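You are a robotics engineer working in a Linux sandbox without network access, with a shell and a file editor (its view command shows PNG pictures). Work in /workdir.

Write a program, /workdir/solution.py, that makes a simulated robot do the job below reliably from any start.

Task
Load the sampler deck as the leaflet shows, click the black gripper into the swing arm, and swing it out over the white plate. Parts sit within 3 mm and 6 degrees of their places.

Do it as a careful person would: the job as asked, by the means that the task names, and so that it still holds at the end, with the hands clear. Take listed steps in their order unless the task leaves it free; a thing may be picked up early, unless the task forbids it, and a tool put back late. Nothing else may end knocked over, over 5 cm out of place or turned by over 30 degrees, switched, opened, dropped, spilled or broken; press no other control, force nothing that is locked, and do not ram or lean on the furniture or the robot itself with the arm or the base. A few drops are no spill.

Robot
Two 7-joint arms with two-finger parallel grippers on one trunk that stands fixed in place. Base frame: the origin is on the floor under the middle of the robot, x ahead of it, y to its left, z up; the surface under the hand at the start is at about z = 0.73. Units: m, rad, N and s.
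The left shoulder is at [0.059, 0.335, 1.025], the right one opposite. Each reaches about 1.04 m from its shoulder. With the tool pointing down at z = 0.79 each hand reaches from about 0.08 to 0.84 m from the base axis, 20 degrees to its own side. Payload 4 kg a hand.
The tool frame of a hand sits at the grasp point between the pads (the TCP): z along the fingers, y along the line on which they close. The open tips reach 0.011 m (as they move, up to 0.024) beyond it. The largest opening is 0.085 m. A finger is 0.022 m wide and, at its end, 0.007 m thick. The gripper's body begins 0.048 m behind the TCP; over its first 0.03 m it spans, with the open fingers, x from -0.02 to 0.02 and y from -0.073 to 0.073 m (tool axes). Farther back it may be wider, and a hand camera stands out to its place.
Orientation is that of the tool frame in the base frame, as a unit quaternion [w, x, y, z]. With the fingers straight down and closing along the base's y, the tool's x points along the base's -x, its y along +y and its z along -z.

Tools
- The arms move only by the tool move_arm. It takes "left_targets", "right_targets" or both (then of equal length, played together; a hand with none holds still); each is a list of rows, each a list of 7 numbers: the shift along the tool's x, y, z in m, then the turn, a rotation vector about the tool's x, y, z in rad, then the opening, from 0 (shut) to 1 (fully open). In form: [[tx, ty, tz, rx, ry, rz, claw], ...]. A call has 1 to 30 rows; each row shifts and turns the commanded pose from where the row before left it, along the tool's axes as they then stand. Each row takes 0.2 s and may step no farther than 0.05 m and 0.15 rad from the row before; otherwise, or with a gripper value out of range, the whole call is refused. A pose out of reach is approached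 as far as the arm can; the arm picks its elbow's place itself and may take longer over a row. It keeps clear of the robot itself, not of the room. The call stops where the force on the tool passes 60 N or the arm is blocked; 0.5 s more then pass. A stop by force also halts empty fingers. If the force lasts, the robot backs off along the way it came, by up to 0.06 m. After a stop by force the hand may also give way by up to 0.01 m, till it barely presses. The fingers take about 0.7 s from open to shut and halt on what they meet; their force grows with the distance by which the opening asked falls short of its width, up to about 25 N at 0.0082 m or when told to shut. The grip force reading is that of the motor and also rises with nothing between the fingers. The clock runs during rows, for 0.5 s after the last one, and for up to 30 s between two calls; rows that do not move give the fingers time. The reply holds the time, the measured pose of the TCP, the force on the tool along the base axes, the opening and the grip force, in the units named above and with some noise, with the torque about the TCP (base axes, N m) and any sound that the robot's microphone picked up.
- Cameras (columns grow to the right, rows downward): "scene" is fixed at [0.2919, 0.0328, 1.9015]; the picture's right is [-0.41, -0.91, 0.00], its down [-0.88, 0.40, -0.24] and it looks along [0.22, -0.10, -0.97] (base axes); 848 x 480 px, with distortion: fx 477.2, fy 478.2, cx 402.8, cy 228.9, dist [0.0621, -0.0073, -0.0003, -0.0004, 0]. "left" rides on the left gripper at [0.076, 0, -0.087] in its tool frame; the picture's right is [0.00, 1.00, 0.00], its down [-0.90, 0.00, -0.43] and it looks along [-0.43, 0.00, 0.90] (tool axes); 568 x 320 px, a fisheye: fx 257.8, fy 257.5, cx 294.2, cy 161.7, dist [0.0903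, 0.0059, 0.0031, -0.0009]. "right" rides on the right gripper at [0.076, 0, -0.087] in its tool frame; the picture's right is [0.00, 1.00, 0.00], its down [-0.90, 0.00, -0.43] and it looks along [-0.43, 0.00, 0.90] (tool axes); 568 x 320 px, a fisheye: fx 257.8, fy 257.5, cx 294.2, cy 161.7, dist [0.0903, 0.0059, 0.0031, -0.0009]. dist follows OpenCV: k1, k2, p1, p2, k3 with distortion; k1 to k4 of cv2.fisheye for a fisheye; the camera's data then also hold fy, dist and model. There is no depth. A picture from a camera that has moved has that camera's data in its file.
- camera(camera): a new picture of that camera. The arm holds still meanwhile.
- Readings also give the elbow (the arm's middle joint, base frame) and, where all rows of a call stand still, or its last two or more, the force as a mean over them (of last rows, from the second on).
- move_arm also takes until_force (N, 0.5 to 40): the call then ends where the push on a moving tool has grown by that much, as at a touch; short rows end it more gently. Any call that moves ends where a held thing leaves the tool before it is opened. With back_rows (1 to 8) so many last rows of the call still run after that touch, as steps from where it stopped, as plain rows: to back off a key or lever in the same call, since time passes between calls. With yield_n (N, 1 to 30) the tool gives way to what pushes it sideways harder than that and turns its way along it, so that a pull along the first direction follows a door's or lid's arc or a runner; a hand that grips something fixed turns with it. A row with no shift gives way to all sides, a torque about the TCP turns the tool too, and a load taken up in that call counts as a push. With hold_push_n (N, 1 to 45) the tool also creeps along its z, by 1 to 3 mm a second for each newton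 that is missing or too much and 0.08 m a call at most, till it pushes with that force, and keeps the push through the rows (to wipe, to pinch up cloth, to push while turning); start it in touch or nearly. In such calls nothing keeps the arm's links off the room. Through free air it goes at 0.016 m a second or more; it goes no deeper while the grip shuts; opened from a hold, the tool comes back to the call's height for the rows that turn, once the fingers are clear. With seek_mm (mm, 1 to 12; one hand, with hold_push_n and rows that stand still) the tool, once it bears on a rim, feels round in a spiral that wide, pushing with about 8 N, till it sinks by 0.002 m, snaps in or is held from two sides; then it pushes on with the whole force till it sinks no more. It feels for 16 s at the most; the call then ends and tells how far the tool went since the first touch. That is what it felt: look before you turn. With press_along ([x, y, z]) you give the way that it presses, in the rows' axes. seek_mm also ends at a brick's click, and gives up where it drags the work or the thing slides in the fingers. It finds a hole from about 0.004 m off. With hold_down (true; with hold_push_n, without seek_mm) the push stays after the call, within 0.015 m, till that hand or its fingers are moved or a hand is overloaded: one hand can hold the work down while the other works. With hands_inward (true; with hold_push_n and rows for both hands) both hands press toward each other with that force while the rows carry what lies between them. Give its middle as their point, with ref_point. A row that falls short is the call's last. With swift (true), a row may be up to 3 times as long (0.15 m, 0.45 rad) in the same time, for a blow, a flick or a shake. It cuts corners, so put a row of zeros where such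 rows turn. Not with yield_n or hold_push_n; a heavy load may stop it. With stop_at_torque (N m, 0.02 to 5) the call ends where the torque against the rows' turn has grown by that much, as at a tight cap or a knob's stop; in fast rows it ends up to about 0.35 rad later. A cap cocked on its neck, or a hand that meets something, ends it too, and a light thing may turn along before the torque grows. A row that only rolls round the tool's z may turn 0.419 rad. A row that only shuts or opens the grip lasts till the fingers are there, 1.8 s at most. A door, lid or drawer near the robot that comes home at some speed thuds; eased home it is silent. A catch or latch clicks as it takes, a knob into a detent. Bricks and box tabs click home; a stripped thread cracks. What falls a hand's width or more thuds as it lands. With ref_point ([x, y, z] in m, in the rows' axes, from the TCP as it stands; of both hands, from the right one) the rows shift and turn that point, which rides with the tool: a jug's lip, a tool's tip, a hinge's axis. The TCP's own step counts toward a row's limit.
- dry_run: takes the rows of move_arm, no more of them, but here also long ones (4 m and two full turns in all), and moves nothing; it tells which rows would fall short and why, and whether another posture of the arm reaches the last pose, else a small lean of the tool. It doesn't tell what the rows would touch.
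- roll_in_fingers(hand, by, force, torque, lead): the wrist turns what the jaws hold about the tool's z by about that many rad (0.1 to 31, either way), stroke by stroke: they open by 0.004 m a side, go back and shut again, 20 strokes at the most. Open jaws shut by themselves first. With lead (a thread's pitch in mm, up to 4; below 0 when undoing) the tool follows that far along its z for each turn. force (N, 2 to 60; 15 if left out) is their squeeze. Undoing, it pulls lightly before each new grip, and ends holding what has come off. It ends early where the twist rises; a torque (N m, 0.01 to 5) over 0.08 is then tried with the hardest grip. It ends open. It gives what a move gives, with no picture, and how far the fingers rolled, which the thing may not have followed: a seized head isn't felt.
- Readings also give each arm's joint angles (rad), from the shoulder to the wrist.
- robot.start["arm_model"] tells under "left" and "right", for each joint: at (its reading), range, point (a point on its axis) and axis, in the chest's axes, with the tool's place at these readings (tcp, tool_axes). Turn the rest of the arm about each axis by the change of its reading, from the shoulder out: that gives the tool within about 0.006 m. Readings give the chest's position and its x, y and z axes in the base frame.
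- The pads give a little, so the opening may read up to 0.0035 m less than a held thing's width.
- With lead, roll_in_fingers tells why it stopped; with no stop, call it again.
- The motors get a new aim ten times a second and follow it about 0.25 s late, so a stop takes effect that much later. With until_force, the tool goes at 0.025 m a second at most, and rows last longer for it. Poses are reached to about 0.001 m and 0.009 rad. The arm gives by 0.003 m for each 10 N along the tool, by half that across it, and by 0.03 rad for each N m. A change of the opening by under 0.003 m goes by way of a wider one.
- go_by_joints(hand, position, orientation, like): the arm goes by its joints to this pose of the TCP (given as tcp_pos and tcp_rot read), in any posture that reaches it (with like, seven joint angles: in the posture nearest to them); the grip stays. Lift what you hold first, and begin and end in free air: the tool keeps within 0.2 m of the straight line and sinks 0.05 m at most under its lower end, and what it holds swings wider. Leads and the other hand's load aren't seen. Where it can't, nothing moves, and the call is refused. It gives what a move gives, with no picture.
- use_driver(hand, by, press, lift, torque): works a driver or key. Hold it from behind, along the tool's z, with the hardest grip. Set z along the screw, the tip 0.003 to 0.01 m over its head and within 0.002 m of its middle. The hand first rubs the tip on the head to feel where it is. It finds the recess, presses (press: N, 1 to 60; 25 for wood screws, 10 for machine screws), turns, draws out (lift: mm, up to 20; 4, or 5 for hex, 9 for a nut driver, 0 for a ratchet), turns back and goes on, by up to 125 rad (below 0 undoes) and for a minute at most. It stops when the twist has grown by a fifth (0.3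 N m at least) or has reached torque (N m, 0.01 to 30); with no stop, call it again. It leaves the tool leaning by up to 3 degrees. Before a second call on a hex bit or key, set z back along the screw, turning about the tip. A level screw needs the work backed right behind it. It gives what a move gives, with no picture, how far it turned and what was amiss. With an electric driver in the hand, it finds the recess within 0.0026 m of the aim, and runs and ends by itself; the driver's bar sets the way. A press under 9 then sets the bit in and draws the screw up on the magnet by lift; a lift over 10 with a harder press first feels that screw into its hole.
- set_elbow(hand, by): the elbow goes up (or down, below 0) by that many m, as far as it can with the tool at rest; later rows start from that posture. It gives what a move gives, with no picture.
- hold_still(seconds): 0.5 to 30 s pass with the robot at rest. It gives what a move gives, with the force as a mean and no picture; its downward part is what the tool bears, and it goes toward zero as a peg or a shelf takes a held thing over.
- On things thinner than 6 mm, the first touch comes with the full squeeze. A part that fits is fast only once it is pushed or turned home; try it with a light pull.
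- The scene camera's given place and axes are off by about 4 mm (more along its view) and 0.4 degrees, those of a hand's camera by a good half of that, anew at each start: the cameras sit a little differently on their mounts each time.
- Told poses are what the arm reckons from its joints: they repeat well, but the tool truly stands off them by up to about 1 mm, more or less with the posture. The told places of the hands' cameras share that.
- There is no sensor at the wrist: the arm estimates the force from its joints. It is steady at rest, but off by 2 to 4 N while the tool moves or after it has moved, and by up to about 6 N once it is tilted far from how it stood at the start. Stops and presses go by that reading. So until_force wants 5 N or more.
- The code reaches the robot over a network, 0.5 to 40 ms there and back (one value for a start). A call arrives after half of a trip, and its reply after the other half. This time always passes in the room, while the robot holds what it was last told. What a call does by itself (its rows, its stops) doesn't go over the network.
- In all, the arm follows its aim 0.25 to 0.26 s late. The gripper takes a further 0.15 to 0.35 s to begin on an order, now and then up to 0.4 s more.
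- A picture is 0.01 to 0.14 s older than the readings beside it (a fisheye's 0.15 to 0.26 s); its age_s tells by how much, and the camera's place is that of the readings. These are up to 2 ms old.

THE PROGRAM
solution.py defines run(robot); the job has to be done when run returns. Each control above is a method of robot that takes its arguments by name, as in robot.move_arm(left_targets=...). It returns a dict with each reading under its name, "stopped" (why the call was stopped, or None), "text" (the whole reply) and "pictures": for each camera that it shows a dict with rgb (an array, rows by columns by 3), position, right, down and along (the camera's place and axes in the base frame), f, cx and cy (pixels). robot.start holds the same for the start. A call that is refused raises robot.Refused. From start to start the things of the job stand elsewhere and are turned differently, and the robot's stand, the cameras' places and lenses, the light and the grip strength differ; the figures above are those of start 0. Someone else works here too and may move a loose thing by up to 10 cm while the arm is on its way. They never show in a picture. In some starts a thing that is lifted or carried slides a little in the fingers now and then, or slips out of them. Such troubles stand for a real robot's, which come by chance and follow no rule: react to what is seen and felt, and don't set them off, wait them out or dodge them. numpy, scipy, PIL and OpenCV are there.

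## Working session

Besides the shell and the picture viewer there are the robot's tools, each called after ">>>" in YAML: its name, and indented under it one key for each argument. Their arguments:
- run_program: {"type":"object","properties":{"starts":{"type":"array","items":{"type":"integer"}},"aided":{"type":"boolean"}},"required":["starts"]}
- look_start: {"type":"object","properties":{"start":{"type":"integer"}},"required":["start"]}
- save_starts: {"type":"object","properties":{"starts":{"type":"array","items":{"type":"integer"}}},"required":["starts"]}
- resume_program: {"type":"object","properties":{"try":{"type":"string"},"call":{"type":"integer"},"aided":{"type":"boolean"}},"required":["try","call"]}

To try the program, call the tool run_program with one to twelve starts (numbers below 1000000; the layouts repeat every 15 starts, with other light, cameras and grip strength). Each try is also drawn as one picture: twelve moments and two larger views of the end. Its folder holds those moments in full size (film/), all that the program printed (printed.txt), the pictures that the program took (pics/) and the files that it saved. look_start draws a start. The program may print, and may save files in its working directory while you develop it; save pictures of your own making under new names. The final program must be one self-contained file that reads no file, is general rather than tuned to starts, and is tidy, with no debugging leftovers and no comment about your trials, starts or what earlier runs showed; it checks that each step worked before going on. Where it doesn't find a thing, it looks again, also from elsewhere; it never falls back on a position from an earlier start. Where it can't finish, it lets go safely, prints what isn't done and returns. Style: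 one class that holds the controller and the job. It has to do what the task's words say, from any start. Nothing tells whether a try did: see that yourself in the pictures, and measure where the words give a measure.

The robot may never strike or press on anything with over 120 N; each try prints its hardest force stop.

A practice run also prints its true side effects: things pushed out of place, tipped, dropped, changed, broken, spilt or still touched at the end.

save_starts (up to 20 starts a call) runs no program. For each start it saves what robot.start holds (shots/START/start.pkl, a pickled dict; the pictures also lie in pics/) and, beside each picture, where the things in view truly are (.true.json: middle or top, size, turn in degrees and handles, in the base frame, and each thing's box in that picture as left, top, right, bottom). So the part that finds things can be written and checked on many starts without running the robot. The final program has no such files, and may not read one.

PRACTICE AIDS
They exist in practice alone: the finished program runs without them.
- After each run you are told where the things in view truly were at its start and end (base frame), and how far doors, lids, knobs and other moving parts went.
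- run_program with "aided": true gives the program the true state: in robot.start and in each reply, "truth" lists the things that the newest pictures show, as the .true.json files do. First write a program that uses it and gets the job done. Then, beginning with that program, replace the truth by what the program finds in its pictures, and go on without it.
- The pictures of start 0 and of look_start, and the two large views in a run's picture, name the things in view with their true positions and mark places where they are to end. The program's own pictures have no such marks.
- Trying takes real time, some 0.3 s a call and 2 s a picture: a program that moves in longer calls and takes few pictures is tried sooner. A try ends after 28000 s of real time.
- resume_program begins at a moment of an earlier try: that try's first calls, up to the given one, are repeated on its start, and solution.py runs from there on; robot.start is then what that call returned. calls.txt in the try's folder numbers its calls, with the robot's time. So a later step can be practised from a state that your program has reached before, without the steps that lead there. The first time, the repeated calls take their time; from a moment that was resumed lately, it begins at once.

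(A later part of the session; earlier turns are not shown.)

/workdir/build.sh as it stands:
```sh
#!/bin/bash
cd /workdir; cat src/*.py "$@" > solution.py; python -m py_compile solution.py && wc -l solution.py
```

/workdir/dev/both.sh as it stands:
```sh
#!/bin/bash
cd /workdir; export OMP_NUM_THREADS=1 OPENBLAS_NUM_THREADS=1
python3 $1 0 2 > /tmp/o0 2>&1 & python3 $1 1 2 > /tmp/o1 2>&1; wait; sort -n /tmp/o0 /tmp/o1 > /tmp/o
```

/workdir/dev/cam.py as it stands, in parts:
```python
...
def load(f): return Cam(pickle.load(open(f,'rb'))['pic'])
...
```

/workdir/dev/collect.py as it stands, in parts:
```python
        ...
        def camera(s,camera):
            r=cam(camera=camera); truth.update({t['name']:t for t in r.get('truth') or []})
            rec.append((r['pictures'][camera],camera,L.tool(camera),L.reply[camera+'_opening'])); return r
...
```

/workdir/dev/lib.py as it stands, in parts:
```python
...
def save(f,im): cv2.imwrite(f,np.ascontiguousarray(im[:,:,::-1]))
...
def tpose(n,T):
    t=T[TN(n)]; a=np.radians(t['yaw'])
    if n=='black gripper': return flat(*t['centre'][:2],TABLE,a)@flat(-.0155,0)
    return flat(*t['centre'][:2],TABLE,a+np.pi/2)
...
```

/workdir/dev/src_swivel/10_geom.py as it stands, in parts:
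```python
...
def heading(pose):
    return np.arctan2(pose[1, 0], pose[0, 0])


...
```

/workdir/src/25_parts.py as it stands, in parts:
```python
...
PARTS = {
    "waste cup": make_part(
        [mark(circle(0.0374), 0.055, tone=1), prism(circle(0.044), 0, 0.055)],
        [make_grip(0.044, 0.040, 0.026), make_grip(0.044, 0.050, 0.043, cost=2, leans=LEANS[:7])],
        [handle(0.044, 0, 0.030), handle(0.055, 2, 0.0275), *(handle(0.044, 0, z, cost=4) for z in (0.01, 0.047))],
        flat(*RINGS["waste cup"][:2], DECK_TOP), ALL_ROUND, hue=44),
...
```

```bash
cd /workdir && for r in 035_start103 039_start114 041_start131 044_start12; do echo == $r; grep "met something" runs/$r/printed.txt | sort | uniq -c; done; python - <<'EOF'
exec(open('/workdir/dev/lib.py').read())
for l,names in ((131%15,['orange trough']),(103%15,list(PARTS)),(114%15,list(PARTS))):
    d=pickle.load(open(f'/workdir/set/{l}.pkl','rb'))
    print(l,{n:np.round((inverse(d['deck'])@tpose(n,d['truth']))[:2,3],2).tolist() for n in names})
EOF
(MODES=sd N=42 timeout 560 dev/both.sh dev/t51.py; cat /tmp/o)
```

```text
== 035_start103
      1 Setback with the orange trough: the fingers met something.
== 039_start114
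      1 Setback with the green tube: the fingers met something.
== 041_start131
      1 Setback with the orange trough: the fingers met something.
== 044_start12
      1 Setback with the tube block: the fingers met something.
11 {'orange trough': [-0.02, 0.43]}
13 {'waste cup': [0.26, -0.32], 'dye vial': [-0.02, -0.23], 'tube block': [-0.2, -0.02], 'blue trough': [-0.18, 0.2], 'orange trough': [0.17, 0.42], 'tip rack': [-0.16, 0.33], 'purple tube': [0.28, 0.28], 'green tube': [-0.03, 0.23], 'yellow tube': [-0.03, 0.34], 'red tube': [0.02, 0.3], 'assay plate': [-0.19, -0.28], 'plate cover': [-0.01, -0.33], 'black gripper': [-0.13, -0.16]}
9 {'waste cup': [0.25, -0.3], 'dye vial': [-0.21, -0.34], 'tube block': [0.04, 0.33], 'blue trough': [-0.13, 0.26], 'orange trough': [0.21, 0.42], 'tip rack': [-0.21, 0.08], 'purple tube': [0.06, 0.19], 'green tube': [0.28, 0.24], 'yellow tube': [-0.05, 0.24], 'red tube': [0.12, 0.1], 'assay plate': [0.01, -0.34], 'plate cover': [0.07, -0.24], 'black gripper': [-0.2, -0.15]}
# [-0.     -0.4794 -0.8776]
# [-0.     -0.4794 -0.8776]
0 assay plate r 0.800 [ 0.23 -0.38] ['s.'] 5s
1 orange trough r 0.808 [0.29 0.36] ['s.'] 2s
2 assay plate r 0.787 [ 0.27 -0.33] ['ss.'] 6s
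3 tip rack r 0.848 [0.28 0.32] ['rX'] 4s
4 tube block r 0.856 [0.29 0.29] ['s.'] 3s
5 assay plate r 0.795 [ 0.26 -0.31] ['dss.'] 7s
6 plate cover r 0.807 [ 0.24 -0.4 ] ['s.'] 5s
7 assay plate r 0.800 [ 0.28 -0.33] ['rX'] 4s
8 orange trough r 0.774 [0.26 0.4 ] ['s.'] 2s
9 assay plate r 0.791 [ 0.27 -0.38] ['ss.'] 4s
10 tip rack r 0.852 [0.23 0.39] ['rX'] 4s
11 tube block r 0.814 [0.28 0.27] ['rs.'] 11s
12 assay plate r 0.812 [ 0.27 -0.36] ['ss.'] 8s
13 plate cover r 0.815 [ 0.29 -0.41] ['s.'] 6s
14 assay plate r 0.806 [ 0.27 -0.37] ['ss.'] 5s
15 orange trough r 0.805 [0.24 0.38] ['s.'] 3s
16 assay plate r 0.792 [ 0.27 -0.3 ] ['s.'] 4s
17 tip rack r 0.800 [0.28 0.38] ['s.'] 3s
18 tube block r 0.799 [0.23 0.31] ['rX'] 5s
19 assay plate r 0.822 [ 0.26 -0.34] ['ds.'] 4s
20 plate cover r 0.815 [ 0.29 -0.4 ] ['s.'] 5s
21 assay plate r 0.805 [ 0.24 -0.39] ['ds.'] 4s
22 orange trough r 0.788 [0.27 0.39] ['s.'] 2s
23 assay plate r 0.785 [ 0.27 -0.29] ['X'] 2s
24 tip rack r 0.782 [0.26 0.35] ['ss.'] 4s
25 tube block r 0.854 [0.24 0.43] ['s.'] 3s
26 assay plate r 0.762 [ 0.23 -0.4 ] ['ss.'] 5s
27 plate cover r 0.836 [ 0.3  -0.37] ['s.'] 8s
28 assay plate r 0.780 [ 0.26 -0.37] ['s.'] 5s
29 orange trough r 0.817 [0.3 0.4] ['s.'] 3s
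30 assay plate r 0.792 [ 0.22 -0.38] ['ss.'] 6s
31 tip rack r 0.786 [0.27 0.34] ['ss.'] 4s
32 tube block r 0.811 [0.29 0.34] ['s.'] 2s
33 assay plate r 0.857 [ 0.29 -0.36] ['rds.'] 9s
34 plate cover r 0.859 [ 0.29 -0.4 ] ['s.'] 4s
35 assay plate r 0.815 [ 0.28 -0.31] ['ss.'] 6s
36 orange trough r 0.801 [0.23 0.42] ['s.'] 2s
37 assay plate r 0.796 [ 0.28 -0.32] ['rss.'] 22s
38 tip rack r 0.765 [0.25 0.34] ['s.'] 3s
39 tube block r 0.813 [0.3  0.36] ['s.'] 3s
40 assay plate r 0.788 [ 0.15 -0.38] ['ss.'] 7s
41 plate cover r 0.805 [ 0.28 -0.37] ['s.'] 7s
```

```bash
cd /workdir && python - <<'EOF'
exec(open('/workdir/dev/lib.py').read())
for run,n in (('041_start131','orange trough'),('035_start103','orange trough'),('039_start114','green tube')):
    l=int(run.split('start')[1])%15; d=pickle.load(open(f'/workdir/set/{l}.pkl','rb')); p=tpose(n,d['truth'])
    print(run,n,np.round(p[:3,3],3),np.round(np.degrees(heading(p))),'deck',np.round(d['deck'][:2,3],3))
    for f in sorted(glob.glob(f'runs/{run}/pics/*_left.json')):
        j=json.load(open(f)); c=np.array(j['position'])
        if np.linalg.norm(c[:2]-p[:2,3])<0.16 and c[2]<0.97: print('  ',os.path.basename(f),c,j['along'])
EOF
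```

```text
041_start131 orange trough [0.551 0.321 0.73 ] -9.0 deck [ 0.575 -0.109]
   108_left.json [0.5963 0.3144 0.9373] [-0.267, 0.0413, -0.9628]
   124_left.json [0.7089 0.3178 0.911 ] [-0.5783, 0.0854, -0.8114]
   128_left.json [0.6963 0.32   0.842 ] [-0.5766, 0.0852, -0.8126]
035_start103 orange trough [0.742 0.365 0.73 ] 147.0 deck [ 0.576 -0.06 ]
   104_left.json [0.8057 0.3231 0.926 ] [-0.3572, 0.2366, -0.9036]
   120_left.json [0.6987 0.3414 0.9426] [-0.0807, 0.0494, -0.9955]
   124_left.json [0.7195 0.3286 0.8774] [-0.0813, 0.0496, -0.9955]
039_start114 green tube [0.859 0.286 0.73 ] -101.0 deck [0.575 0.041]
   170_left.json [0.7486 0.3509 0.9207] [0.618, -0.3553, -0.7013]
   174_left.json [0.7702 0.3389 0.8547] [0.6167, -0.3615, -0.6993]
```

```bash
cd /workdir && ls runs/039_start114/pics | grep png | awk -F_ '$1>150 && $1<185' | tr '\n' ' '; cat runs/039_start114/printed.txt; python - <<'EOF'
from PIL import Image, ImageDraw
import glob
fs=['041_start131/pics/108_left','041_start131/pics/124_left','035_start103/pics/104_left','035_start103/pics/120_left']
W=Image.new('RGB',(1136*3//2,640*3//2))
for i,f in enumerate(fs):
    im=Image.open(f'runs/{f}.png').resize((852,480),Image.BICUBIC); ImageDraw.Draw(im).text((4,4),f,fill='yellow'); W.paste(im,(852*(i%2),480*(i//2)))
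W.save('v/a.png')
EOF
```

```text
152_left.png 155_left.png 162_left.png 165_left.png 167_left.png 170_left.png 174_left.png 179_left.png 184_left.png Setback with the green tube: the fingers met something.
The deck is loaded and the gripper is swung out over the plate.
```

View /workdir/v/a.png

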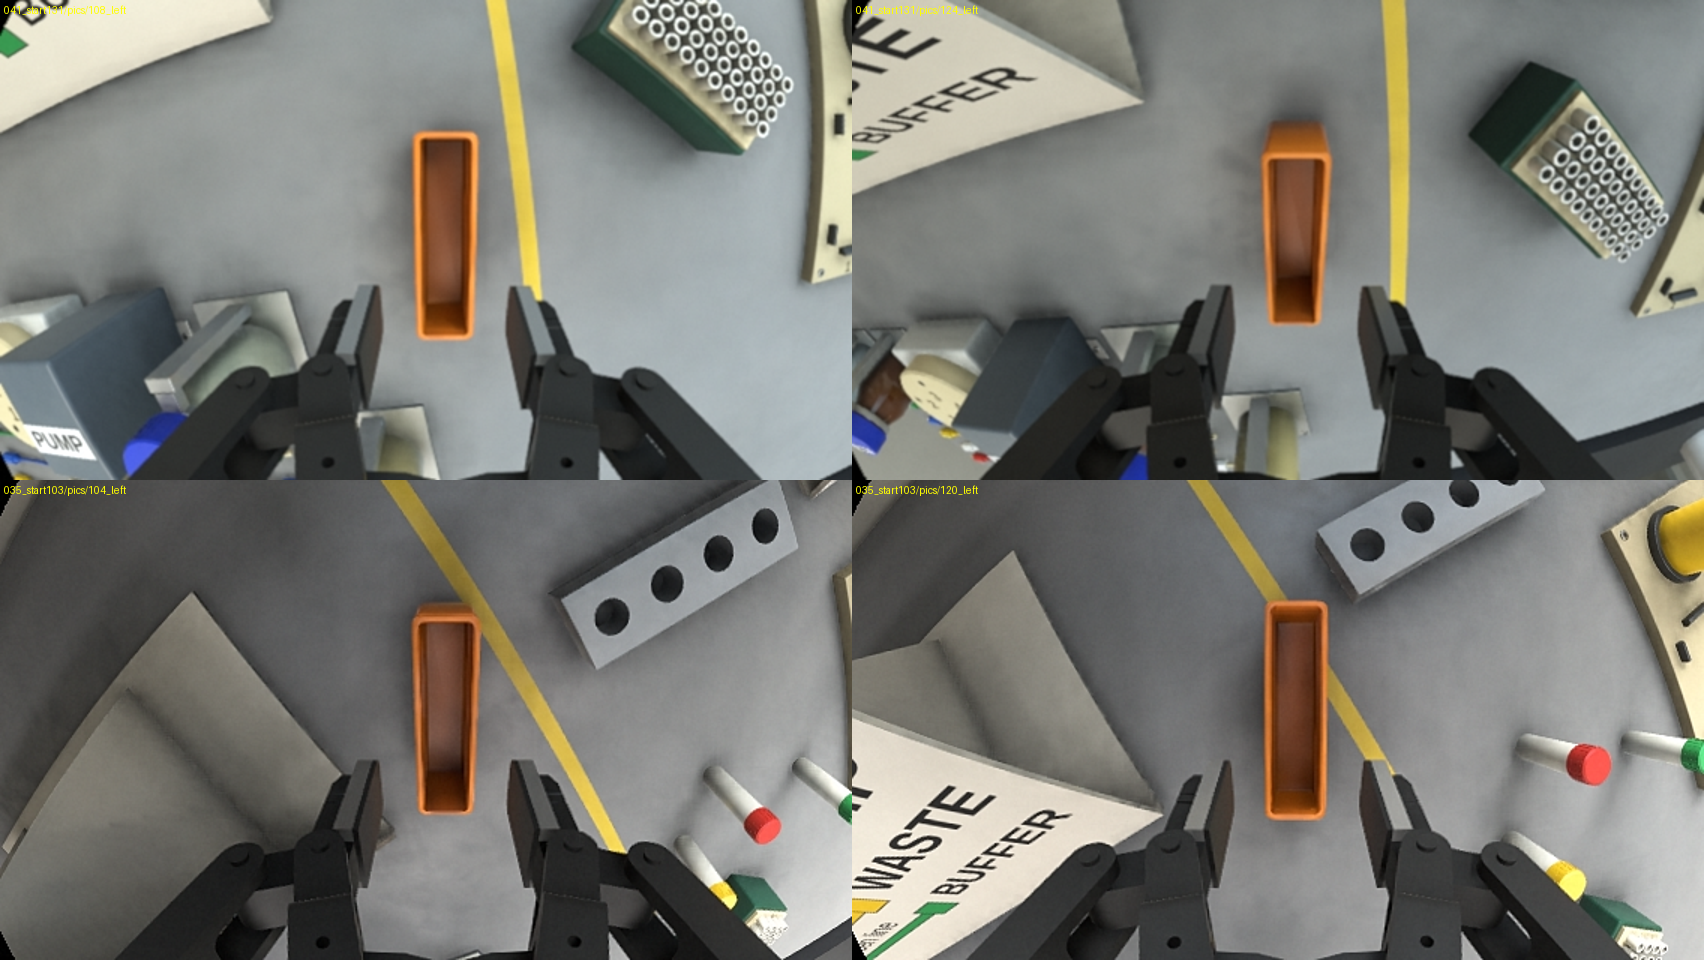

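```bash
cd /workdir && python - <<'EOF'
import glob,os,json
for run,pic in (('041_start131','108'),('035_start103','104'),('039_start114','152'),('039_start114','155')):
    pics=sorted(os.path.basename(f)[:3] for f in glob.glob(f'runs/{run}/pics/*.png') if not os.path.basename(f).startswith('000'))
    calls=[l.split() for l in open(f'runs/{run}/calls.txt') if l[0].isdigit()]
    cams=[i for i,c in enumerate(calls) if c[-1]=='camera']
    i=cams[pics.index(pic)]; print(run,pic,len(pics),len(cams),json.load(open(f'runs/{run}/pics/{pic}_left.json'))['position'],[' '.join(c) for c in calls[i:i+6]])
EOF
```

```text
041_start131 108 84 84 [0.5963, 0.3144, 0.9373] ['89 177.2 s camera', '90 178.4 s move_arm', '91 180.8 s move_arm', '92 181.9 s move_arm', '93 183.9 s move_arm', '94 186.0 s move_arm']
035_start103 104 106 106 [0.8057, 0.3231, 0.926] ['85 154.5 s camera', '86 155.5 s move_arm', '87 157.8 s move_arm', '88 159.2 s move_arm', '89 161.1 s move_arm', '90 163.2 s move_arm']
039_start114 152 87 87 [0.6064, 0.0312, 0.9696] ['128 259.1 s camera', '129 264.8 s move_arm', '130 264.8 s camera', '131 265.9 s move_arm', '132 268.5 s move_arm', '133 269.7 s move_arm']
039_start114 155 87 87 [0.8736, 0.2815, 0.9746] ['130 264.8 s camera', '131 265.9 s move_arm', '132 268.5 s move_arm', '133 269.7 s move_arm', '134 271.6 s move_arm', '135 273.7 s move_arm']
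```

```bash
cd /workdir && cat > solution.py <<'EOF'
def run(robot):
    def show(tag, r):
        print(tag, r['left_tcp_pos'], r['left_wrist_force'], r['left_moment'], r['left_joint angles'], r['left_opening'], (r['stopped'] or '')[:60])
    show('start', robot.start)
    show('still', robot.hold_still(seconds=1))
    robot.camera(camera='left')
    robot.camera(camera='scene')
EOF
```

```text
(no output)
```

>>> resume_program:
  try: "041_start131"
  call: 92
  aided: true

```text
start 131: the program ran to its end; ended at 184 s after 3 calls; force stops 0; side effects: dk orange is still touched; picture: runs/051_start131/film.png
truly, at the start (base frame, m): tip rack middle [0.623, 0.186, 0.757], turned -41.0 degrees; tube block middle [0.491, 0.152, 0.745], turned -87.0 degrees; blue trough middle [0.291, -0.05, 0.751], turned 1.0 degrees; orange trough middle [0.551, 0.321, 0.751], turned -99.0 degrees; assay plate middle [0.393, -0.173, 0.739], turned -6.0 degrees; plate cover middle [0.567, -0.372, 0.741], turned -96.0 degrees; dye vial middle [0.871, -0.453, 0.761], turned -68.0 degrees; waste cup middle [0.746, -0.532, 0.757], turned 160.0 degrees; red cryo tube middle [0.813, 0.17, 0.762], turned 152.0 degrees; yellow cryo tube middle [0.708, -0.101, 0.762], turned -106.0 degrees; green cryo tube middle [0.806, 0.248, 0.762], turned -3.0 degrees; purple cryo tube middle [0.714, -0.051, 0.762], turned -123.0 degrees; plate gripper middle [0.646, -0.46, 0.782], turned -94.0 degrees; swing arm middle [0.655, -0.25, 0.849], turned to 0.0 degrees (shut 0.0, open 90.0); cryo tube stand middle [0.74, 0.175, 0.742], turned -90.0 degrees; roller middle [0.495, -0.551, 0.742], turned -90.0 degrees
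truly, at the end (base frame, m): tip rack middle [0.623, 0.186, 0.757], turned -41.0 degrees; tube block middle [0.545, -0.044, 0.757], turned -90.0 degrees; blue trough middle [0.545, -0.1, 0.763], turned -90.0 degrees; orange trough middle [0.606, 0.333, 0.752], turned -99.0 degrees; assay plate middle [0.393, -0.173, 0.739], turned -6.0 degrees; plate cover middle [0.567, -0.372, 0.741], turned -96.0 degrees; dye vial middle [0.648, -0.069, 0.773], turned -13.0 degrees; waste cup middle [0.647, 0.015, 0.77], turned -155.0 degrees; red cryo tube middle [0.813, 0.17, 0.762], turned 152.0 degrees; yellow cryo tube middle [0.708, -0.101, 0.762], turned -106.0 degrees; green cryo tube middle [0.806, 0.248, 0.762], turned -3.0 degrees; purple cryo tube middle [0.714, -0.051, 0.762], turned -123.0 degrees; plate gripper middle [0.646, -0.46, 0.782], turned -94.0 degrees; green fitting middle [0.398, 0.48, 0.736], turned 0.0 degrees; blue fitting middle [0.361, 0.468, 0.736], turned 0.0 degrees; cryo tube stand middle [0.74, 0.175, 0.742], turned -90.0 degrees
truly, parts that move: swing arm turns from 0 (shut) to 90 (open) degrees: 0 at the start, 0 to 0 on the way, 0 at the end
start [0.5458, 0.3209, 0.7921] [-1.2, -0.1, 3.1] [0.15, -0.01, -0.09] [0.236, 0.67, 0.342, 1.908, -0.546, 0.471, 0.649] 0.0444 stopped in row 3 (left hand): the force on the tool changed 
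still [0.5447, 0.321, 0.7923] [-0.6, -0.4, 3.0] [0.17, -0.17, -0.05] [0.232, 0.668, 0.339, 1.911, -0.546, 0.469, 0.653] 0.0444
```

```bash
cd /workdir && ./build.sh dev/hooks.py dev/slant.py
```

```text
2053 solution.py
```

>>> run_program:
  starts: [54,38,19,43]
  aided: true

```text
start 54: the program ran to its end; ended at 252 s after 136 calls; force stops 0; side effects: none; picture: runs/052_start54/film.png
truly, at the start (base frame, m): tip rack middle [0.369, 0.121, 0.757], turned -71.0 degrees; tube block middle [0.616, 0.372, 0.745], turned 177.0 degrees; blue trough middle [0.448, 0.298, 0.751], turned 19.0 degrees; orange trough middle [0.786, 0.457, 0.751], turned 138.0 degrees; assay plate middle [0.583, -0.295, 0.739], turned -74.0 degrees; plate cover middle [0.647, -0.199, 0.741], turned -85.0 degrees; dye vial middle [0.366, -0.298, 0.761], turned 27.0 degrees; waste cup middle [0.824, -0.259, 0.757], turned -82.0 degrees; red cryo tube middle [0.696, 0.14, 0.762], turned 127.0 degrees; yellow cryo tube middle [0.528, 0.28, 0.762], turned 143.0 degrees; green cryo tube middle [0.859, 0.285, 0.762], turned 169.0 degrees; purple cryo tube middle [0.634, 0.233, 0.762], turned 41.0 degrees; plate gripper middle [0.38, -0.123, 0.782], turned -73.0 degrees; swing arm middle [0.655, -0.1, 0.849], turned to 0.0 degrees (shut 0.0, open 90.0); cryo tube stand middle [0.74, 0.325, 0.742], turned -90.0 degrees
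truly, at the end (base frame, m): tip rack middle [0.369, 0.121, 0.757], turned -71.0 degrees; tube block middle [0.616, 0.372, 0.745], turned 177.0 degrees; blue trough middle [0.448, 0.298, 0.751], turned 19.0 degrees; orange trough middle [0.786, 0.457, 0.751], turned 138.0 degrees; assay plate middle [0.857, -0.292, 0.739], turned -177.0 degrees; plate cover middle [0.647, -0.199, 0.741], turned -85.0 degrees; dye vial middle [0.646, 0.08, 0.773], turned -48.0 degrees; waste cup middle [0.647, 0.165, 0.77], turned -113.0 degrees; red cryo tube middle [0.696, 0.14, 0.762], turned 127.0 degrees; yellow cryo tube middle [0.528, 0.28, 0.762], turned 143.0 degrees; purple cryo tube middle [0.634, 0.233, 0.762], turned 41.0 degrees; plate gripper middle [0.38, -0.123, 0.782], turned -73.0 degrees; roller middle [0.495, -0.401, 0.742], turned -90.0 degrees; roller middle [0.495, -0.443, 0.742], turned -90.0 degrees; swing arm middle [0.655, -0.1, 0.849], turned to 0.0 degrees (shut 0.0, open 90.0); roller middle [0.495, -0.485, 0.742], turned -90.0 degrees
truly, parts that move: swing arm turns from 0 (shut) to 90 (open) degrees: 0 at the start, 0 to 0 on the way, 0 at the end
Setback with the assay plate: it can't be gripped.
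Setback with the assay plate: it can't be gripped.
Setback with the assay plate: it can't be gripped.
.bring(name) for _ in range(GOES)):
           ~~~^^^^^^^^^^^^^^^^^^^^^^^^^^^^^^^^^^^^^^^
  File "solution.py", line 1855, in <genexpr>
    if not any(self.bring(name) for _ in range(GOES)):
               ~~~~~~~~~~^^^^^^
  File "solution.py", line 1849, in bring
    raise self.Unfinished(f"no grip was found for the {name}")
<run_path>.DeckLoader.Unfinished: no grip was found for the assay plate

start 38: the program ran to its end; ended at 266 s after 135 calls; force stops 0; side effects: none; picture: runs/052_start38/film.png
truly, at the start (base frame, m): tip rack middle [0.723, 0.379, 0.757], turned -101.0 degrees; tube block middle [0.459, 0.171, 0.745], turned -7.0 degrees; blue trough middle [0.392, 0.007, 0.751], turned -113.0 degrees; orange trough middle [0.533, 0.298, 0.751], turned 147.0 degrees; assay plate middle [0.548, -0.398, 0.739], turned -119.0 degrees; plate cover middle [0.619, -0.292, 0.741], turned -79.0 degrees; dye vial middle [0.699, -0.377, 0.761], turned 149.0 degrees; waste cup middle [0.871, -0.341, 0.757], turned 152.0 degrees; red cryo tube middle [0.318, 0.218, 0.762], turned -137.0 degrees; yellow cryo tube middle [0.714, -0.081, 0.762], turned -178.0 degrees; green cryo tube middle [0.882, 0.231, 0.762], turned 98.0 degrees; purple cryo tube middle [0.651, 0.152, 0.762], turned 7.0 degrees; plate gripper middle [0.391, -0.169, 0.782], turned 36.0 degrees; swing arm middle [0.655, -0.2, 0.849], turned to 0.0 degrees (shut 0.0, open 90.0); cryo tube stand middle [0.74, 0.225, 0.742], turned -90.0 degrees
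truly, at the end (base frame, m): tip rack middle [0.723, 0.379, 0.757], turned -101.0 degrees; tube block middle [0.459, 0.171, 0.745], turned -7.0 degrees; blue trough middle [0.392, 0.007, 0.751], turned -113.0 degrees; orange trough middle [0.533, 0.298, 0.751], turned 147.0 degrees; assay plate middle [0.548, -0.398, 0.739], turned -119.0 degrees; plate cover middle [0.619, -0.292, 0.741], turned -79.0 degrees; dye vial middle [0.699, -0.377, 0.761], turned 149.0 degrees; waste cup middle [0.716, 0.071, 0.752], turned -3.0 degrees; red cryo tube middle [0.318, 0.218, 0.762], turned -137.0 degrees; yellow cryo tube middle [0.714, -0.081, 0.762], turned -178.0 degrees; purple cryo tube middle [0.347, 0.122, 0.762], turned -113.0 degrees; plate gripper middle [0.391, -0.169, 0.782], turned 36.0 degrees; roller middle [0.495, -0.501, 0.742], turned -90.0 degrees; roller middle [0.495, -0.543, 0.742], turned -90.0 degrees; swing arm middle [0.655, -0.2, 0.849], turned to 0.0 degrees (shut 0.0, open 90.0); roller middle [0.495, -0.585, 0.742], turned -90.0 degrees
truly, parts that move: swing arm turns from 0 (shut) to 90 (open) degrees: 0 at the start, 0 to 0 on the way, 0 at the end
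Setback with the waste cup: stopped in row 20 (right hand): the held thing left the tool; the commanded pose is now the measured one.
Setback with the waste cup: it can't be gripped.
Setback with the waste cup: it can't be gripped.
Setback with the waste cup: it can't be gripped.
lf.bring(name) for _ in range(GOES)):
           ~~~^^^^^^^^^^^^^^^^^^^^^^^^^^^^^^^^^^^^^^^
  File "solution.py", line 1855, in <genexpr>
    if not any(self.bring(name) for _ in range(GOES)):
               ~~~~~~~~~~^^^^^^
  File "solution.py", line 1849, in bring
    raise self.Unfinished(f"no grip was found for the {name}")
<run_path>.DeckLoader.Unfinished: no grip was found for the waste cup

start 19: the program ran to its end; ended at 305 s after 150 calls; force stops 0; side effects: none; picture: runs/052_start19/film.png
truly, at the start (base frame, m): tip rack middle [0.595, 0.398, 0.757], turned 5.0 degrees; tube block middle [0.439, 0.052, 0.745], turned 104.0 degrees; blue trough middle [0.762, 0.142, 0.751], turned -171.0 degrees; orange trough middle [0.451, 0.257, 0.751], turned -169.0 degrees; assay plate middle [0.723, -0.374, 0.739], turned -148.0 degrees; plate cover middle [0.672, -0.257, 0.741], turned -85.0 degrees; dye vial middle [0.597, -0.333, 0.761], turned 6.0 degrees; waste cup middle [0.831, -0.305, 0.757], turned 79.0 degrees; red cryo tube middle [0.64, 0.207, 0.762], turned -97.0 degrees; yellow cryo tube middle [0.722, 0.388, 0.762], turned 88.0 degrees; green cryo tube middle [0.669, 0.333, 0.762], turned -142.0 degrees; purple cryo tube middle [0.882, 0.226, 0.762], turned -64.0 degrees; plate gripper middle [0.494, -0.353, 0.782], turned -146.0 degrees; swing arm middle [0.705, -0.15, 0.849], turned to 0.0 degrees (shut 0.0, open 90.0); blue fitting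 middle [0.411, 0.568, 0.736], turned 0.0 degrees; cryo tube stand middle [0.79, 0.275, 0.742], turned -90.0 degrees
truly, at the end (base frame, m): tip rack middle [0.595, 0.125, 0.769], turned 90.0 degrees; tube block middle [0.439, 0.052, 0.745], turned 104.0 degrees; blue trough middle [0.762, 0.142, 0.751], turned -171.0 degrees; orange trough middle [0.451, 0.257, 0.751], turned -169.0 degrees; assay plate middle [0.595, -0.124, 0.751], turned 90.0 degrees; plate cover middle [0.672, -0.257, 0.741], turned -85.0 degrees; dye vial middle [0.698, 0.031, 0.773], turned -9.0 degrees; waste cup middle [0.697, 0.115, 0.77], turned 94.0 degrees; red cryo tube middle [0.64, 0.207, 0.762], turned -97.0 degrees; yellow cryo tube middle [0.722, 0.388, 0.762], turned 88.0 degrees; green cryo tube middle [0.669, 0.333, 0.762], turned -142.0 degrees; purple cryo tube middle [0.882, 0.226, 0.762], turned -64.0 degrees; plate gripper middle [0.494, -0.353, 0.782], turned -146.0 degrees; blue fitting middle [0.411, 0.568, 0.736], turned 0.0 degrees; green fitting middle [0.448, 0.58, 0.736], turned 0.0 degrees; white fitting middle [0.337, 0.568, 0.736], turned 0.0 degrees
truly, parts that move: swing arm turns from 0 (shut) to 90 (open) degrees: 0 at the start, 0 to 0 on the way, 0 at the end

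start 43: the program ran to its end; ended at 297 s after 142 calls; force stops 0; side effects: none; picture: runs/052_start43/film.png
truly, at the start (base frame, m): tip rack middle [0.417, 0.267, 0.757], turned -141.0 degrees; tube block middle [0.373, -0.079, 0.745], turned -36.0 degrees; blue trough middle [0.392, 0.14, 0.751], turned 125.0 degrees; orange trough middle [0.742, 0.365, 0.751], turned 57.0 degrees; assay plate middle [0.387, -0.344, 0.739], turned 100.0 degrees; plate cover middle [0.568, -0.385, 0.741], turned -107.0 degrees; dye vial middle [0.552, -0.294, 0.761], turned -40.0 degrees; waste cup middle [0.835, -0.378, 0.757], turned -91.0 degrees; red cryo tube middle [0.594, 0.242, 0.762], turned 149.0 degrees; yellow cryo tube middle [0.545, 0.279, 0.762], turned 96.0 degrees; green cryo tube middle [0.55, 0.169, 0.762], turned 162.0 degrees; purple cryo tube middle [0.856, 0.217, 0.762], turned -124.0 degrees; plate gripper middle [0.46, -0.211, 0.782], turned 49.0 degrees; swing arm middle [0.655, -0.2, 0.849], turned to 0.0 degrees (shut 0.0, open 90.0); cryo tube stand middle [0.74, 0.225, 0.742], turned -90.0 degrees; green fitting middle [0.398, 0.53, 0.736], turned 0.0 degrees
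truly, at the end (base frame, m): tip rack middle [0.545, 0.075, 0.769], turned -90.0 degrees; tube block middle [0.373, -0.079, 0.745], turned -36.0 degrees; blue trough middle [0.392, 0.14, 0.751], turned 125.0 degrees; orange trough middle [0.742, 0.365, 0.751], turned 57.0 degrees; assay plate middle [0.545, -0.174, 0.751], turned -90.0 degrees; plate cover middle [0.568, -0.385, 0.741], turned -107.0 degrees; dye vial middle [0.647, -0.02, 0.773], turned 20.0 degrees; waste cup middle [0.646, 0.065, 0.77], turned -96.0 degrees; red cryo tube middle [0.594, 0.242, 0.762], turned 149.0 degrees; yellow cryo tube middle [0.549, 0.25, 0.739], turned 39.0 degrees; green cryo tube middle [0.55, 0.169, 0.762], turned 162.0 degrees; purple cryo tube middle [0.856, 0.217, 0.762], turned -124.0 degrees; plate gripper middle [0.46, -0.211, 0.782], turned 49.0 degrees; green fitting middle [0.398, 0.53, 0.736], turned 0.0 degrees; blue fitting middle [0.361, 0.518, 0.736], turned 0.0 degrees; roller middle [0.495, -0.543, 0.742], turned -90.0 degrees
truly, parts that move: swing arm turns from 0 (shut) to 90 (open) degrees: 0 at the start, 0 to 0 on the way, 0 at the end
Setback with the tip rack: stopped in row 9 (right hand): the held thing left the tool; the commanded pose is now the measured one.
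```

```bash
cd /workdir && cp dev/final_041.py solution.py; cut -c1-230 runs/052_start38/log.txt | sed -n 12,60p; ls runs/052_start38/pics | grep png | tr '\n' ' '
```

```text
[26 32s] note dye vial found 0.52
[26 32s] note plate cover found 0.52
[26 32s] ===== waste cup right w 0.044 turn 0 final lean 38 cost 1.6 [60.0, 60.0]
[29 56s] take  v17 [-0.2, -0.4, 0.0] [0.0, 0.0, 0.0] agr 0.86 m 0.85 n84 TRUE-est [1, 0, 0] tilt 0
[32 62s] grip F[-0.4, -0.1, 0.1] op0.044 g25.6
[33 62s] held  v18 [-0.1, -0.4, 0.8] [-0.0, 0.0, -0.0] agr 0.79 m 0.78 n33 TRUE-est [1, 1, 1] tilt 0
[35 64s]     STOP stopped in row 20 (right hand): the held thing left the tool; the commanded pose is now the measured one
[35 64s]     HEARD thud
[35 64s]     move_arm ['heard: thud']
[35 72s] note waste cup SETBACK stopped in row 20 (right hand): the held thing left the tool; the commanded pose is now the measured one
[45 94s] astray waste cup m 0.71 [718.2, 99.1, 753.0] up 0.00 TRUE-est [-1, -1, -1] tilt 90
[45 94s] note waste cup SETBACK it can't be gripped
[51 117s] astray waste cup m 0.65 [715.3, 44.1, 752.4] up 0.01 TRUE-est [-1, -1, -1] tilt 90
[70 139s] astray waste cup m 0.74 [717.7, 99.5, 752.6] up -0.01 TRUE-est [0, -1, 0] tilt 90
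[70 139s] ===== purple tube left w 0.018 turn 0 RELAY lean -0 cost 1.2 [34.0, 34.0]
[73 160s] take  v37 [0.3, -0.6, 0.0] [0.0, 0.0, 0.0] agr 0.65 m 0.65 n74 TRUE-est [-2, 0, -1] tilt 0
[76 166s] grip F[-0.1, 1.3, -0.3] op0.0176 g25.7
[77 166s] held  v38 [1.4, 0.2, 0.7] [0.0, 0.3, -0.0] agr 0.56 m 0.55 n46 TRUE-est [-2, 0, 0] tilt 0
[80 172s] held  v39 [-0.2, 0.0, -0.5] [0.0, 0.0, 0.0] agr 0.43 m 0.42 n46 TRUE-est [-1, 0, 1] tilt 0
[80 172s] align [0.2, -2.3, -0.9, -3.6, 7.8, 6.8] reg [0.3, 0.6, 0.6] [-0.1, 0.4, 0.2]
[82 178s] seat [0.3, 0.1, 0.8, 3.6, 3.6, -2.6] F[-0.4, 1.7, 7.3] op0.0176 g25.8
[84 183s] note waste cup SETBACK it can't be gripped
[90 198s] astray waste cup m 0.65 [715.0, 44.1, 752.3] up 0.02 TRUE-est [-1, -1, -1] tilt 90
[109 219s] astray waste cup m 0.77 [717.6, 99.4, 752.6] up -0.01 TRUE-est [0, -1, 0] tilt 90
[109 219s] note waste cup SETBACK it can't be gripped
[116 243s] astray waste cup m 0.70 [718.3, 99.3, 752.7] up 0.00 TRUE-est [-1, -1, -1] tilt 90
[135 265s] astray waste cup m 0.77 [717.7, 99.4, 752.7] up -0.00 TRUE-est [0, -1, -1] tilt 90
[135 265s] Traceback (most recent call last):
  File "solution.py", line 2047, in run
    d.install('waste cup'); d.install('dye vial')
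    ~~~~~~~~~^^^^^^^^^^^^^
  File "solution.py", line 1855, in install
    if not any(self.bring(name) for _ in range(GOES)):
           ~~~^^^^^^^^^^^^^^^^^^^^^^^^^^^^^^^^^^^^^^^
  File "solution.py", line 1855, in <genexpr>
    if not any(self.bring(name) for _ in range(GOES)):
               ~~~~~~~~~~^^^^^^
  File "solution.py", line 1849, in bring
    raise self.Unfinished(f"no grip was found for the {name}")
<run_path>.DeckLoader.Unfinished: no grip was found for the waste cup

000_left.png 000_right.png 000_scene.png 004_left.png 005_right.png 009_left.png 010_right.png 012_left.png 014_right.png 016_left.png 017_right.png 019_left.png 020_right.png 023_left.png 024_right.png 026_left.png 027_right.png 029_left.png 030_right.png 034_right.png 039_right.png 050_left.png 052_left.png 055_left.png 058_left.png 060_left.png 063_left.png 067_left.png 068_right.png 070_left.png 071_right.png 074_left.png 075_right.png 077_left.png 078_right.png 080_left.png 081_right.png 083_left.png 084_right.png 088_left.png 093_left.png 096_left.png 104_left.png 106_left.png 108_left.png 112_left.png 113_right.png 115_left.png 116_right.png 118_left.png 119_right.png 121_left.png 122_right.png 125_left.png 126_right.png 128_left.png 129_right.png 133_left.png 135_left.png 137_left.png 141_left.png 142_right.png 144_left.png 145_right.png 147_left.png 148_right.png 150_left.png 151_right.png 153_left.png 154_right.png 157_left.png 158_right.png 
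```

View /workdir/runs/052_start38/film.png

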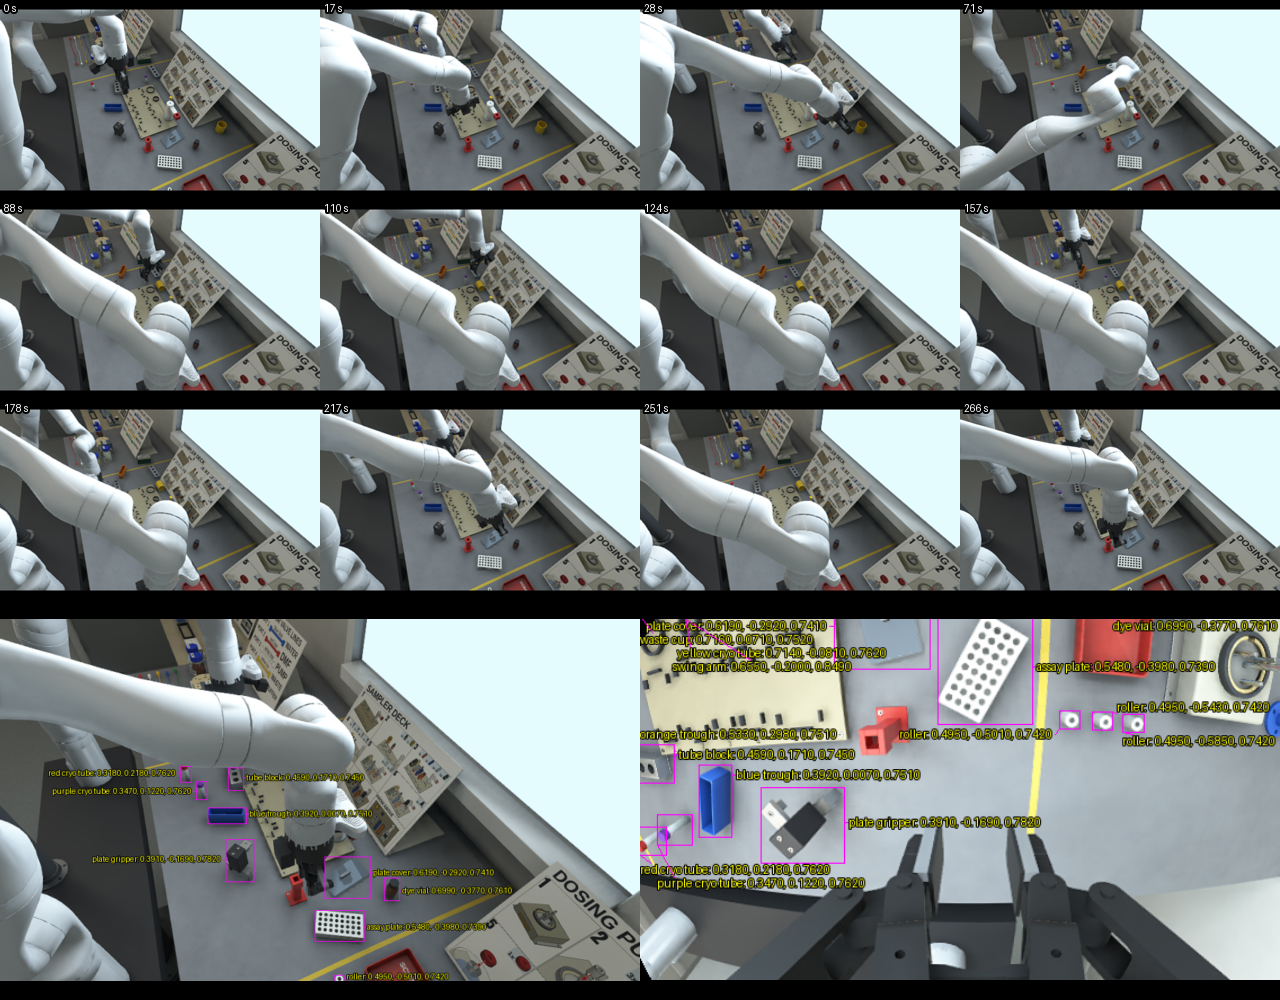

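```bash
cd /workdir && cat src/25_parts.py; grep -n "drops.pkl" dev/*.py | cut -c1-120; cat dev/mkdrops.py
```

```text
def make_grip(width, middle, floor, turn=0, cost=0.0, along=0.0, leans=LEANS):
    """A way to hold a part: across a width, aimed at a point in it, with the finger tips kept above a floor."""
    return Record(width=width, aim=flat(along, 0, middle, np.radians(turn)), depth=middle - floor, cost=cost,
                  leans=np.radians(leans))


def long_grips(width, length, middle, floor, high_floor):
    """Grips across a long part: best deep and in its middle, at need shallow or toward an end."""
    return [make_grip(width, middle + (level - floor) / 2, level, cost=shallow + 3 * abs(share),
                      along=share * (length / 2 - 0.01))
            for level, shallow in ((floor, 0), (high_floor, 2.5)) for share in (0, 0.5, -0.5, 1, -1)]


def handle(width, axis, z, x=0.0, y=0.0, cost=0.0):
    """A place at which a toppled part can be gripped along one of its axes."""
    return Record(width=width, axis=np.eye(3)[axis], point=np.array([x, y, z]), cost=cost)


def box_handles(length, width, height):
    return [handle(size, axis, height / 2, end * (length / 2 - 0.018))
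            for axis, size in ((1, width), (2, height)) for end in (0, 1, -1)]


def make_part(pieces, grips, handles, place, turns=(0, 180), hue=None, saturation=0.25, base="deck", depth=0.007,
              slack=0.003):
    """A loose thing of the job.

    Its place is given in the frame of its base, where it sinks by depth into what guides it; it may be let go
    within slack above that. It looks the same at each of the turns about its axis. Hue and least saturation are
    those of its last piece.
    """
    model = shape(*pieces)
    body = pieces[-1].corners
    middle = np.average([solid.corners.mean(0) for solid in model.solids], 0,
                        [np.ptp(solid.corners, axis=0).prod() for solid in model.solids])
    return Record(model=model, grips=grips, handles=handles, place=place, turns=np.radians(turns),
                  round=len(turns) > 2, long=len(turns) == 2, hue=hue, saturation=saturation, base=base, depth=depth,
                  slack=slack, middle=middle, core=body.mean(0) + 0.6 * (body - body.mean(0)),
                  points=np.r_[model.corners, model.edges[::3, :3]])


def slot(name):
    return flat(SLOT_X, SLOTS[name][0], DECK_TOP)


def trough(name, hue):
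    return make_part(
        [mark(bevelled(0.094, 0.0223, 0.0012), 0.0426, tone=1),
         prism(bevelled(0.099, 0.0276, 0.002), 0.001, 0.0426, creases=False)],
        long_grips(0.028, 0.100, 0.028, 0.014, 0.031), box_handles(0.100, 0.028, 0.043), slot(name), hue=hue)


def tube(hole, hue):
    return make_part(
        [prism(circle(0.016), 0.0018, 0.054, creases=False), prism(circle(0.018), 0.054, 0.0648)],
        [make_grip(0.018, 0.059, 0.044), make_grip(0.018, 0.060, 0.055, cost=2, leans=LEANS[:5])],
        [handle(0.016, 0, 0.034), handle(0.065, 2, 0.0325), handle(0.016, 0, 0.011, cost=4),
         handle(0.018, 0, 0.058, cost=4)],
        flat(0.027 * hole, 0, 0.004), ALL_ROUND, hue, base="tube block", depth=0.026, slack=0.017)


ALL_ROUND = range(0, 360, 15)
# The parts, in the order of the leaflet's steps
PARTS = {
    "waste cup": make_part(
        [mark(circle(0.0374), 0.055, tone=1), prism(circle(0.044), 0, 0.055)],
        [make_grip(0.044, 0.040, 0.026), make_grip(0.044, 0.050, 0.043, cost=2, leans=LEANS[:7])],
        [handle(0.044, 0, 0.030), handle(0.055, 2, 0.0275), *(handle(0.044, 0, z, cost=4) for z in (0.01, 0.047))],
        flat(*RINGS["waste cup"][:2], DECK_TOP), ALL_ROUND, hue=44),
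    "dye vial": make_part(
        [prism(circle(0.021), 0.0485, 0.0615, creases=False),
         unseen(prism(circle(0.0272), 0, 0.041, creases=False), 0.022)],
        [make_grip(0.028, 0.032, 0.020), make_grip(0.021, 0.055, 0.043, cost=0.3)],
        [handle(0.028, 0, 0.027), handle(0.062, 2, 0.031), handle(0.028, 0, 0.010, cost=4),
         handle(0.021, 0, 0.058, cost=4)],
        flat(*RINGS["dye vial"][:2], DECK_TOP), ALL_ROUND, hue=20, saturation=0.12),
    "tube block": make_part(
        [*holes(4, 1, 0.027, 0, 0.0164, 0.030, 16), prism(rectangle(0.112, 0.034), 0.0005, 0.030)],
        long_grips(0.034, 0.112, 0.020, 0.008, 0.020), box_handles(0.112, 0.034, 0.030), slot("tube block")),
    "blue trough": trough("blue trough", hue=222),
    "orange trough": trough("orange trough", hue=24),
    "tip rack": make_part(
        [*holes(10, 4, 0.009, 0.009, 0.0039, 0.055, 6), prism(rectangle(0.095, 0.045), 0.040, 0.0426),
         unseen(prism(rectangle(0.087, 0.033), 0.040, 0.0545)), prism(rectangle(0.099, 0.049), 0, 0.040)],
        long_grips(0.050, 0.100, 0.029, 0.017, 0.031), box_handles(0.100, 0.050, 0.055), slot("tip rack")),
    "purple tube": tube(1.5, hue=269),
    "green tube": tube(0.5, hue=137),
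    "yellow tube": tube(-0.5, hue=48),
    "red tube": tube(-1.5, hue=2),
    "assay plate": make_part(
        [*holes(8, 4, 0.0125, 0.0115, 0.007, 0.0178), prism(rectangle(0.1083, 0.0543), 0.001, 0.0178)],
        long_grips(0.054, 0.108, 0.011, 0.0035, 0.0136), box_handles(0.108, 0.054, 0.018), slot("assay plate")),
    "plate cover": make_part(
        [prism(rectangle(0.0306, 0.008), 0.0122, 0.0208),
         prism(bevelled(0.114, 0.0595, 0.0017), 0.0006, 0.0085, creases=False)],
        [make_grip(0.008, 0.017, 0.0115), make_grip(0.032, 0.017, 0.0115, 90, 1.0),
         *(make_grip(0.059, 0.006, 0.002, 0, 1.5 + 64 * abs(along), along)
           for along in (0.023, -0.023, 0.046, -0.046))],
        [], flat(0, 0, 0.0102), hue=206, saturation=0.05, base="assay plate"),
    "black gripper": make_part(
        [*(mark(circle(0.007, x, 0, 8), 0.105, tone=-1) for x in (-0.009, 0.009)),
         *(prism(rectangle(0.014, 0.004, 0, y), 0, 0.032) for y in (-0.032, 0.032)),
         prism(rectangle(0.020, 0.0696), 0.032, 0.0395), prism(rectangle(0.031, 0.022, 0.0315), PEG[2], PEG_ARM_TOP),
         prism(rectangle(0.0114, 0.0114, PEG[0]), 0.065, PEG[2]), prism(rectangle(0.0324, 0.0324), 0.040, 0.104)],
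        [make_grip(0.034, 0.084, 0.068), make_grip(0.034, 0.084, 0.068, 180, 1.5),
         make_grip(0.034, 0.098, 0.091, 90, 1.0), make_grip(0.034, 0.098, 0.091, 270, 1.0)],
        [handle(0.034, 0, 0.046), handle(0.034, 1, 0.062), handle(0.034, 1, 0.084), handle(0.034, 0, 0.103, cost=4),
         handle(0.022, 1, 0.084, 0.037, cost=4), handle(0.069, 1, 0.026, cost=4),
         *(handle(0.014, 0, 0.012, 0, y, cost=4) for y in (-0.032, 0.032))],
        flat(SOCKET[0] + PEG[0], YIELDING_SIDE, SOCKET[2] - PEG[2], np.pi), (0,), base="swing arm", depth=0.016,
        slack=0.005),
}
MODELS = {"deck": DECK, "leaflet": LEAFLET, "swing arm": SWING_ARM, **{name: PARTS[name].model for name in PARTS}}
BEAM_GRIPS = [make_grip(0.023, 0.119, 0.108, turn, along=0.042) for turn in (0, 180)]
BEAM_OPENING = 0.04
# Plain parts are looked for first, so that they can't be taken for the fainter ones
SEARCH_ORDER = ("waste cup", "blue trough", "orange trough", "tip rack", "assay plate", "black gripper", "tube block",
                "purple tube", "green tube", "yellow tube", "red tube", "dye vial", "plate cover")


dev/lay.py:5:C=pickle.load(open('/workdir/dev/drops.pkl','rb')); FIX={}
dev/mkdrops.py:24:pickle.dump(cases,open('/workdir/dev/drops.pkl','wb')); print(len(cases))
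dev/t40.py:2:C=pickle.load(open('/workdir/dev/drops.pkl','rb')); only=os.environ.get('ONLY','')
dev/t41.py:2:C=pickle.load(open('/workdir/dev/drops.pkl','rb')); C.append((122,'black gripper',pickle.load(open('/workdi
dev/t42.py:2:C=pickle.load(open('/workdir/dev/drops.pkl','rb')); C.append((122,'black gripper',pickle.load(open('/workdi
dev/t46.py:6:C=pickle.load(open('/workdir/dev/drops.pkl','rb')); FIX={}
dev/t51.py:6:C=pickle.load(open('/workdir/dev/drops.pkl','rb')); FIX={}
exec(open('/workdir/dev/lib.py').read())
rng=np.random.default_rng(1); cases=[]
for s in range(15):
    d=loadset(s); L=object.__new__(DeckLoader); L.seated=[]; L.poses={'deck':d.deck}; L.find_leaflet(d.views[:16])
    L.poses['swing arm']=d.deck@flat(*PIVOT,0,-np.pi/2)
    for n in PARTS: L.poses[n]=tpose(n,d.truth)
    for n,P in PARTS.items():
        a,b=L.poses[n][:2,3],L.goal(n)[:2,3]; solids=L.solids(n); rests=[r for r in resting_ways(P) if stands(r) or way_up(P,r)]; k=0
        want=12 if n=='black gripper' else 2 if 'tube' in n and n!='tube block' else 4
        for _ in range(400):
            xy=a+(b-a)*rng.uniform(0,1)+rng.normal(size=2)*0.035
            rest=rests[rng.integers(len(rests))]
            if n in('assay plate','plate cover') or (n=='tube block' and rng.random()<.6): rest=rests[0]
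            if 'tube' in n and n!='tube block': rest=rests[1]
            loc=np.abs(apply(inverse(d.deck),(*xy,0))[:2]); on=(loc<DECK_SIZE/2).all()
            pose=flat(*xy,TABLE+DECK_TOP*on,rng.uniform(0,6.28))@rest
            try: ps=fallen_poses(P,pose,solids)
            except Exception: continue
            ps=[p for p in ps if gaps(apply(p,np.r_[P.core,P.points]),solids+[TABLE_TOP],.001).min()>-0.003]
            if not ps: continue
            cases.append((s,n,dict(L.poses,**{n:ps[0]}))); k+=1
            if k>=want: break
        L.poses[n]=L.goal(n)
pickle.dump(cases,open('/workdir/dev/drops.pkl','wb')); print(len(cases))
```

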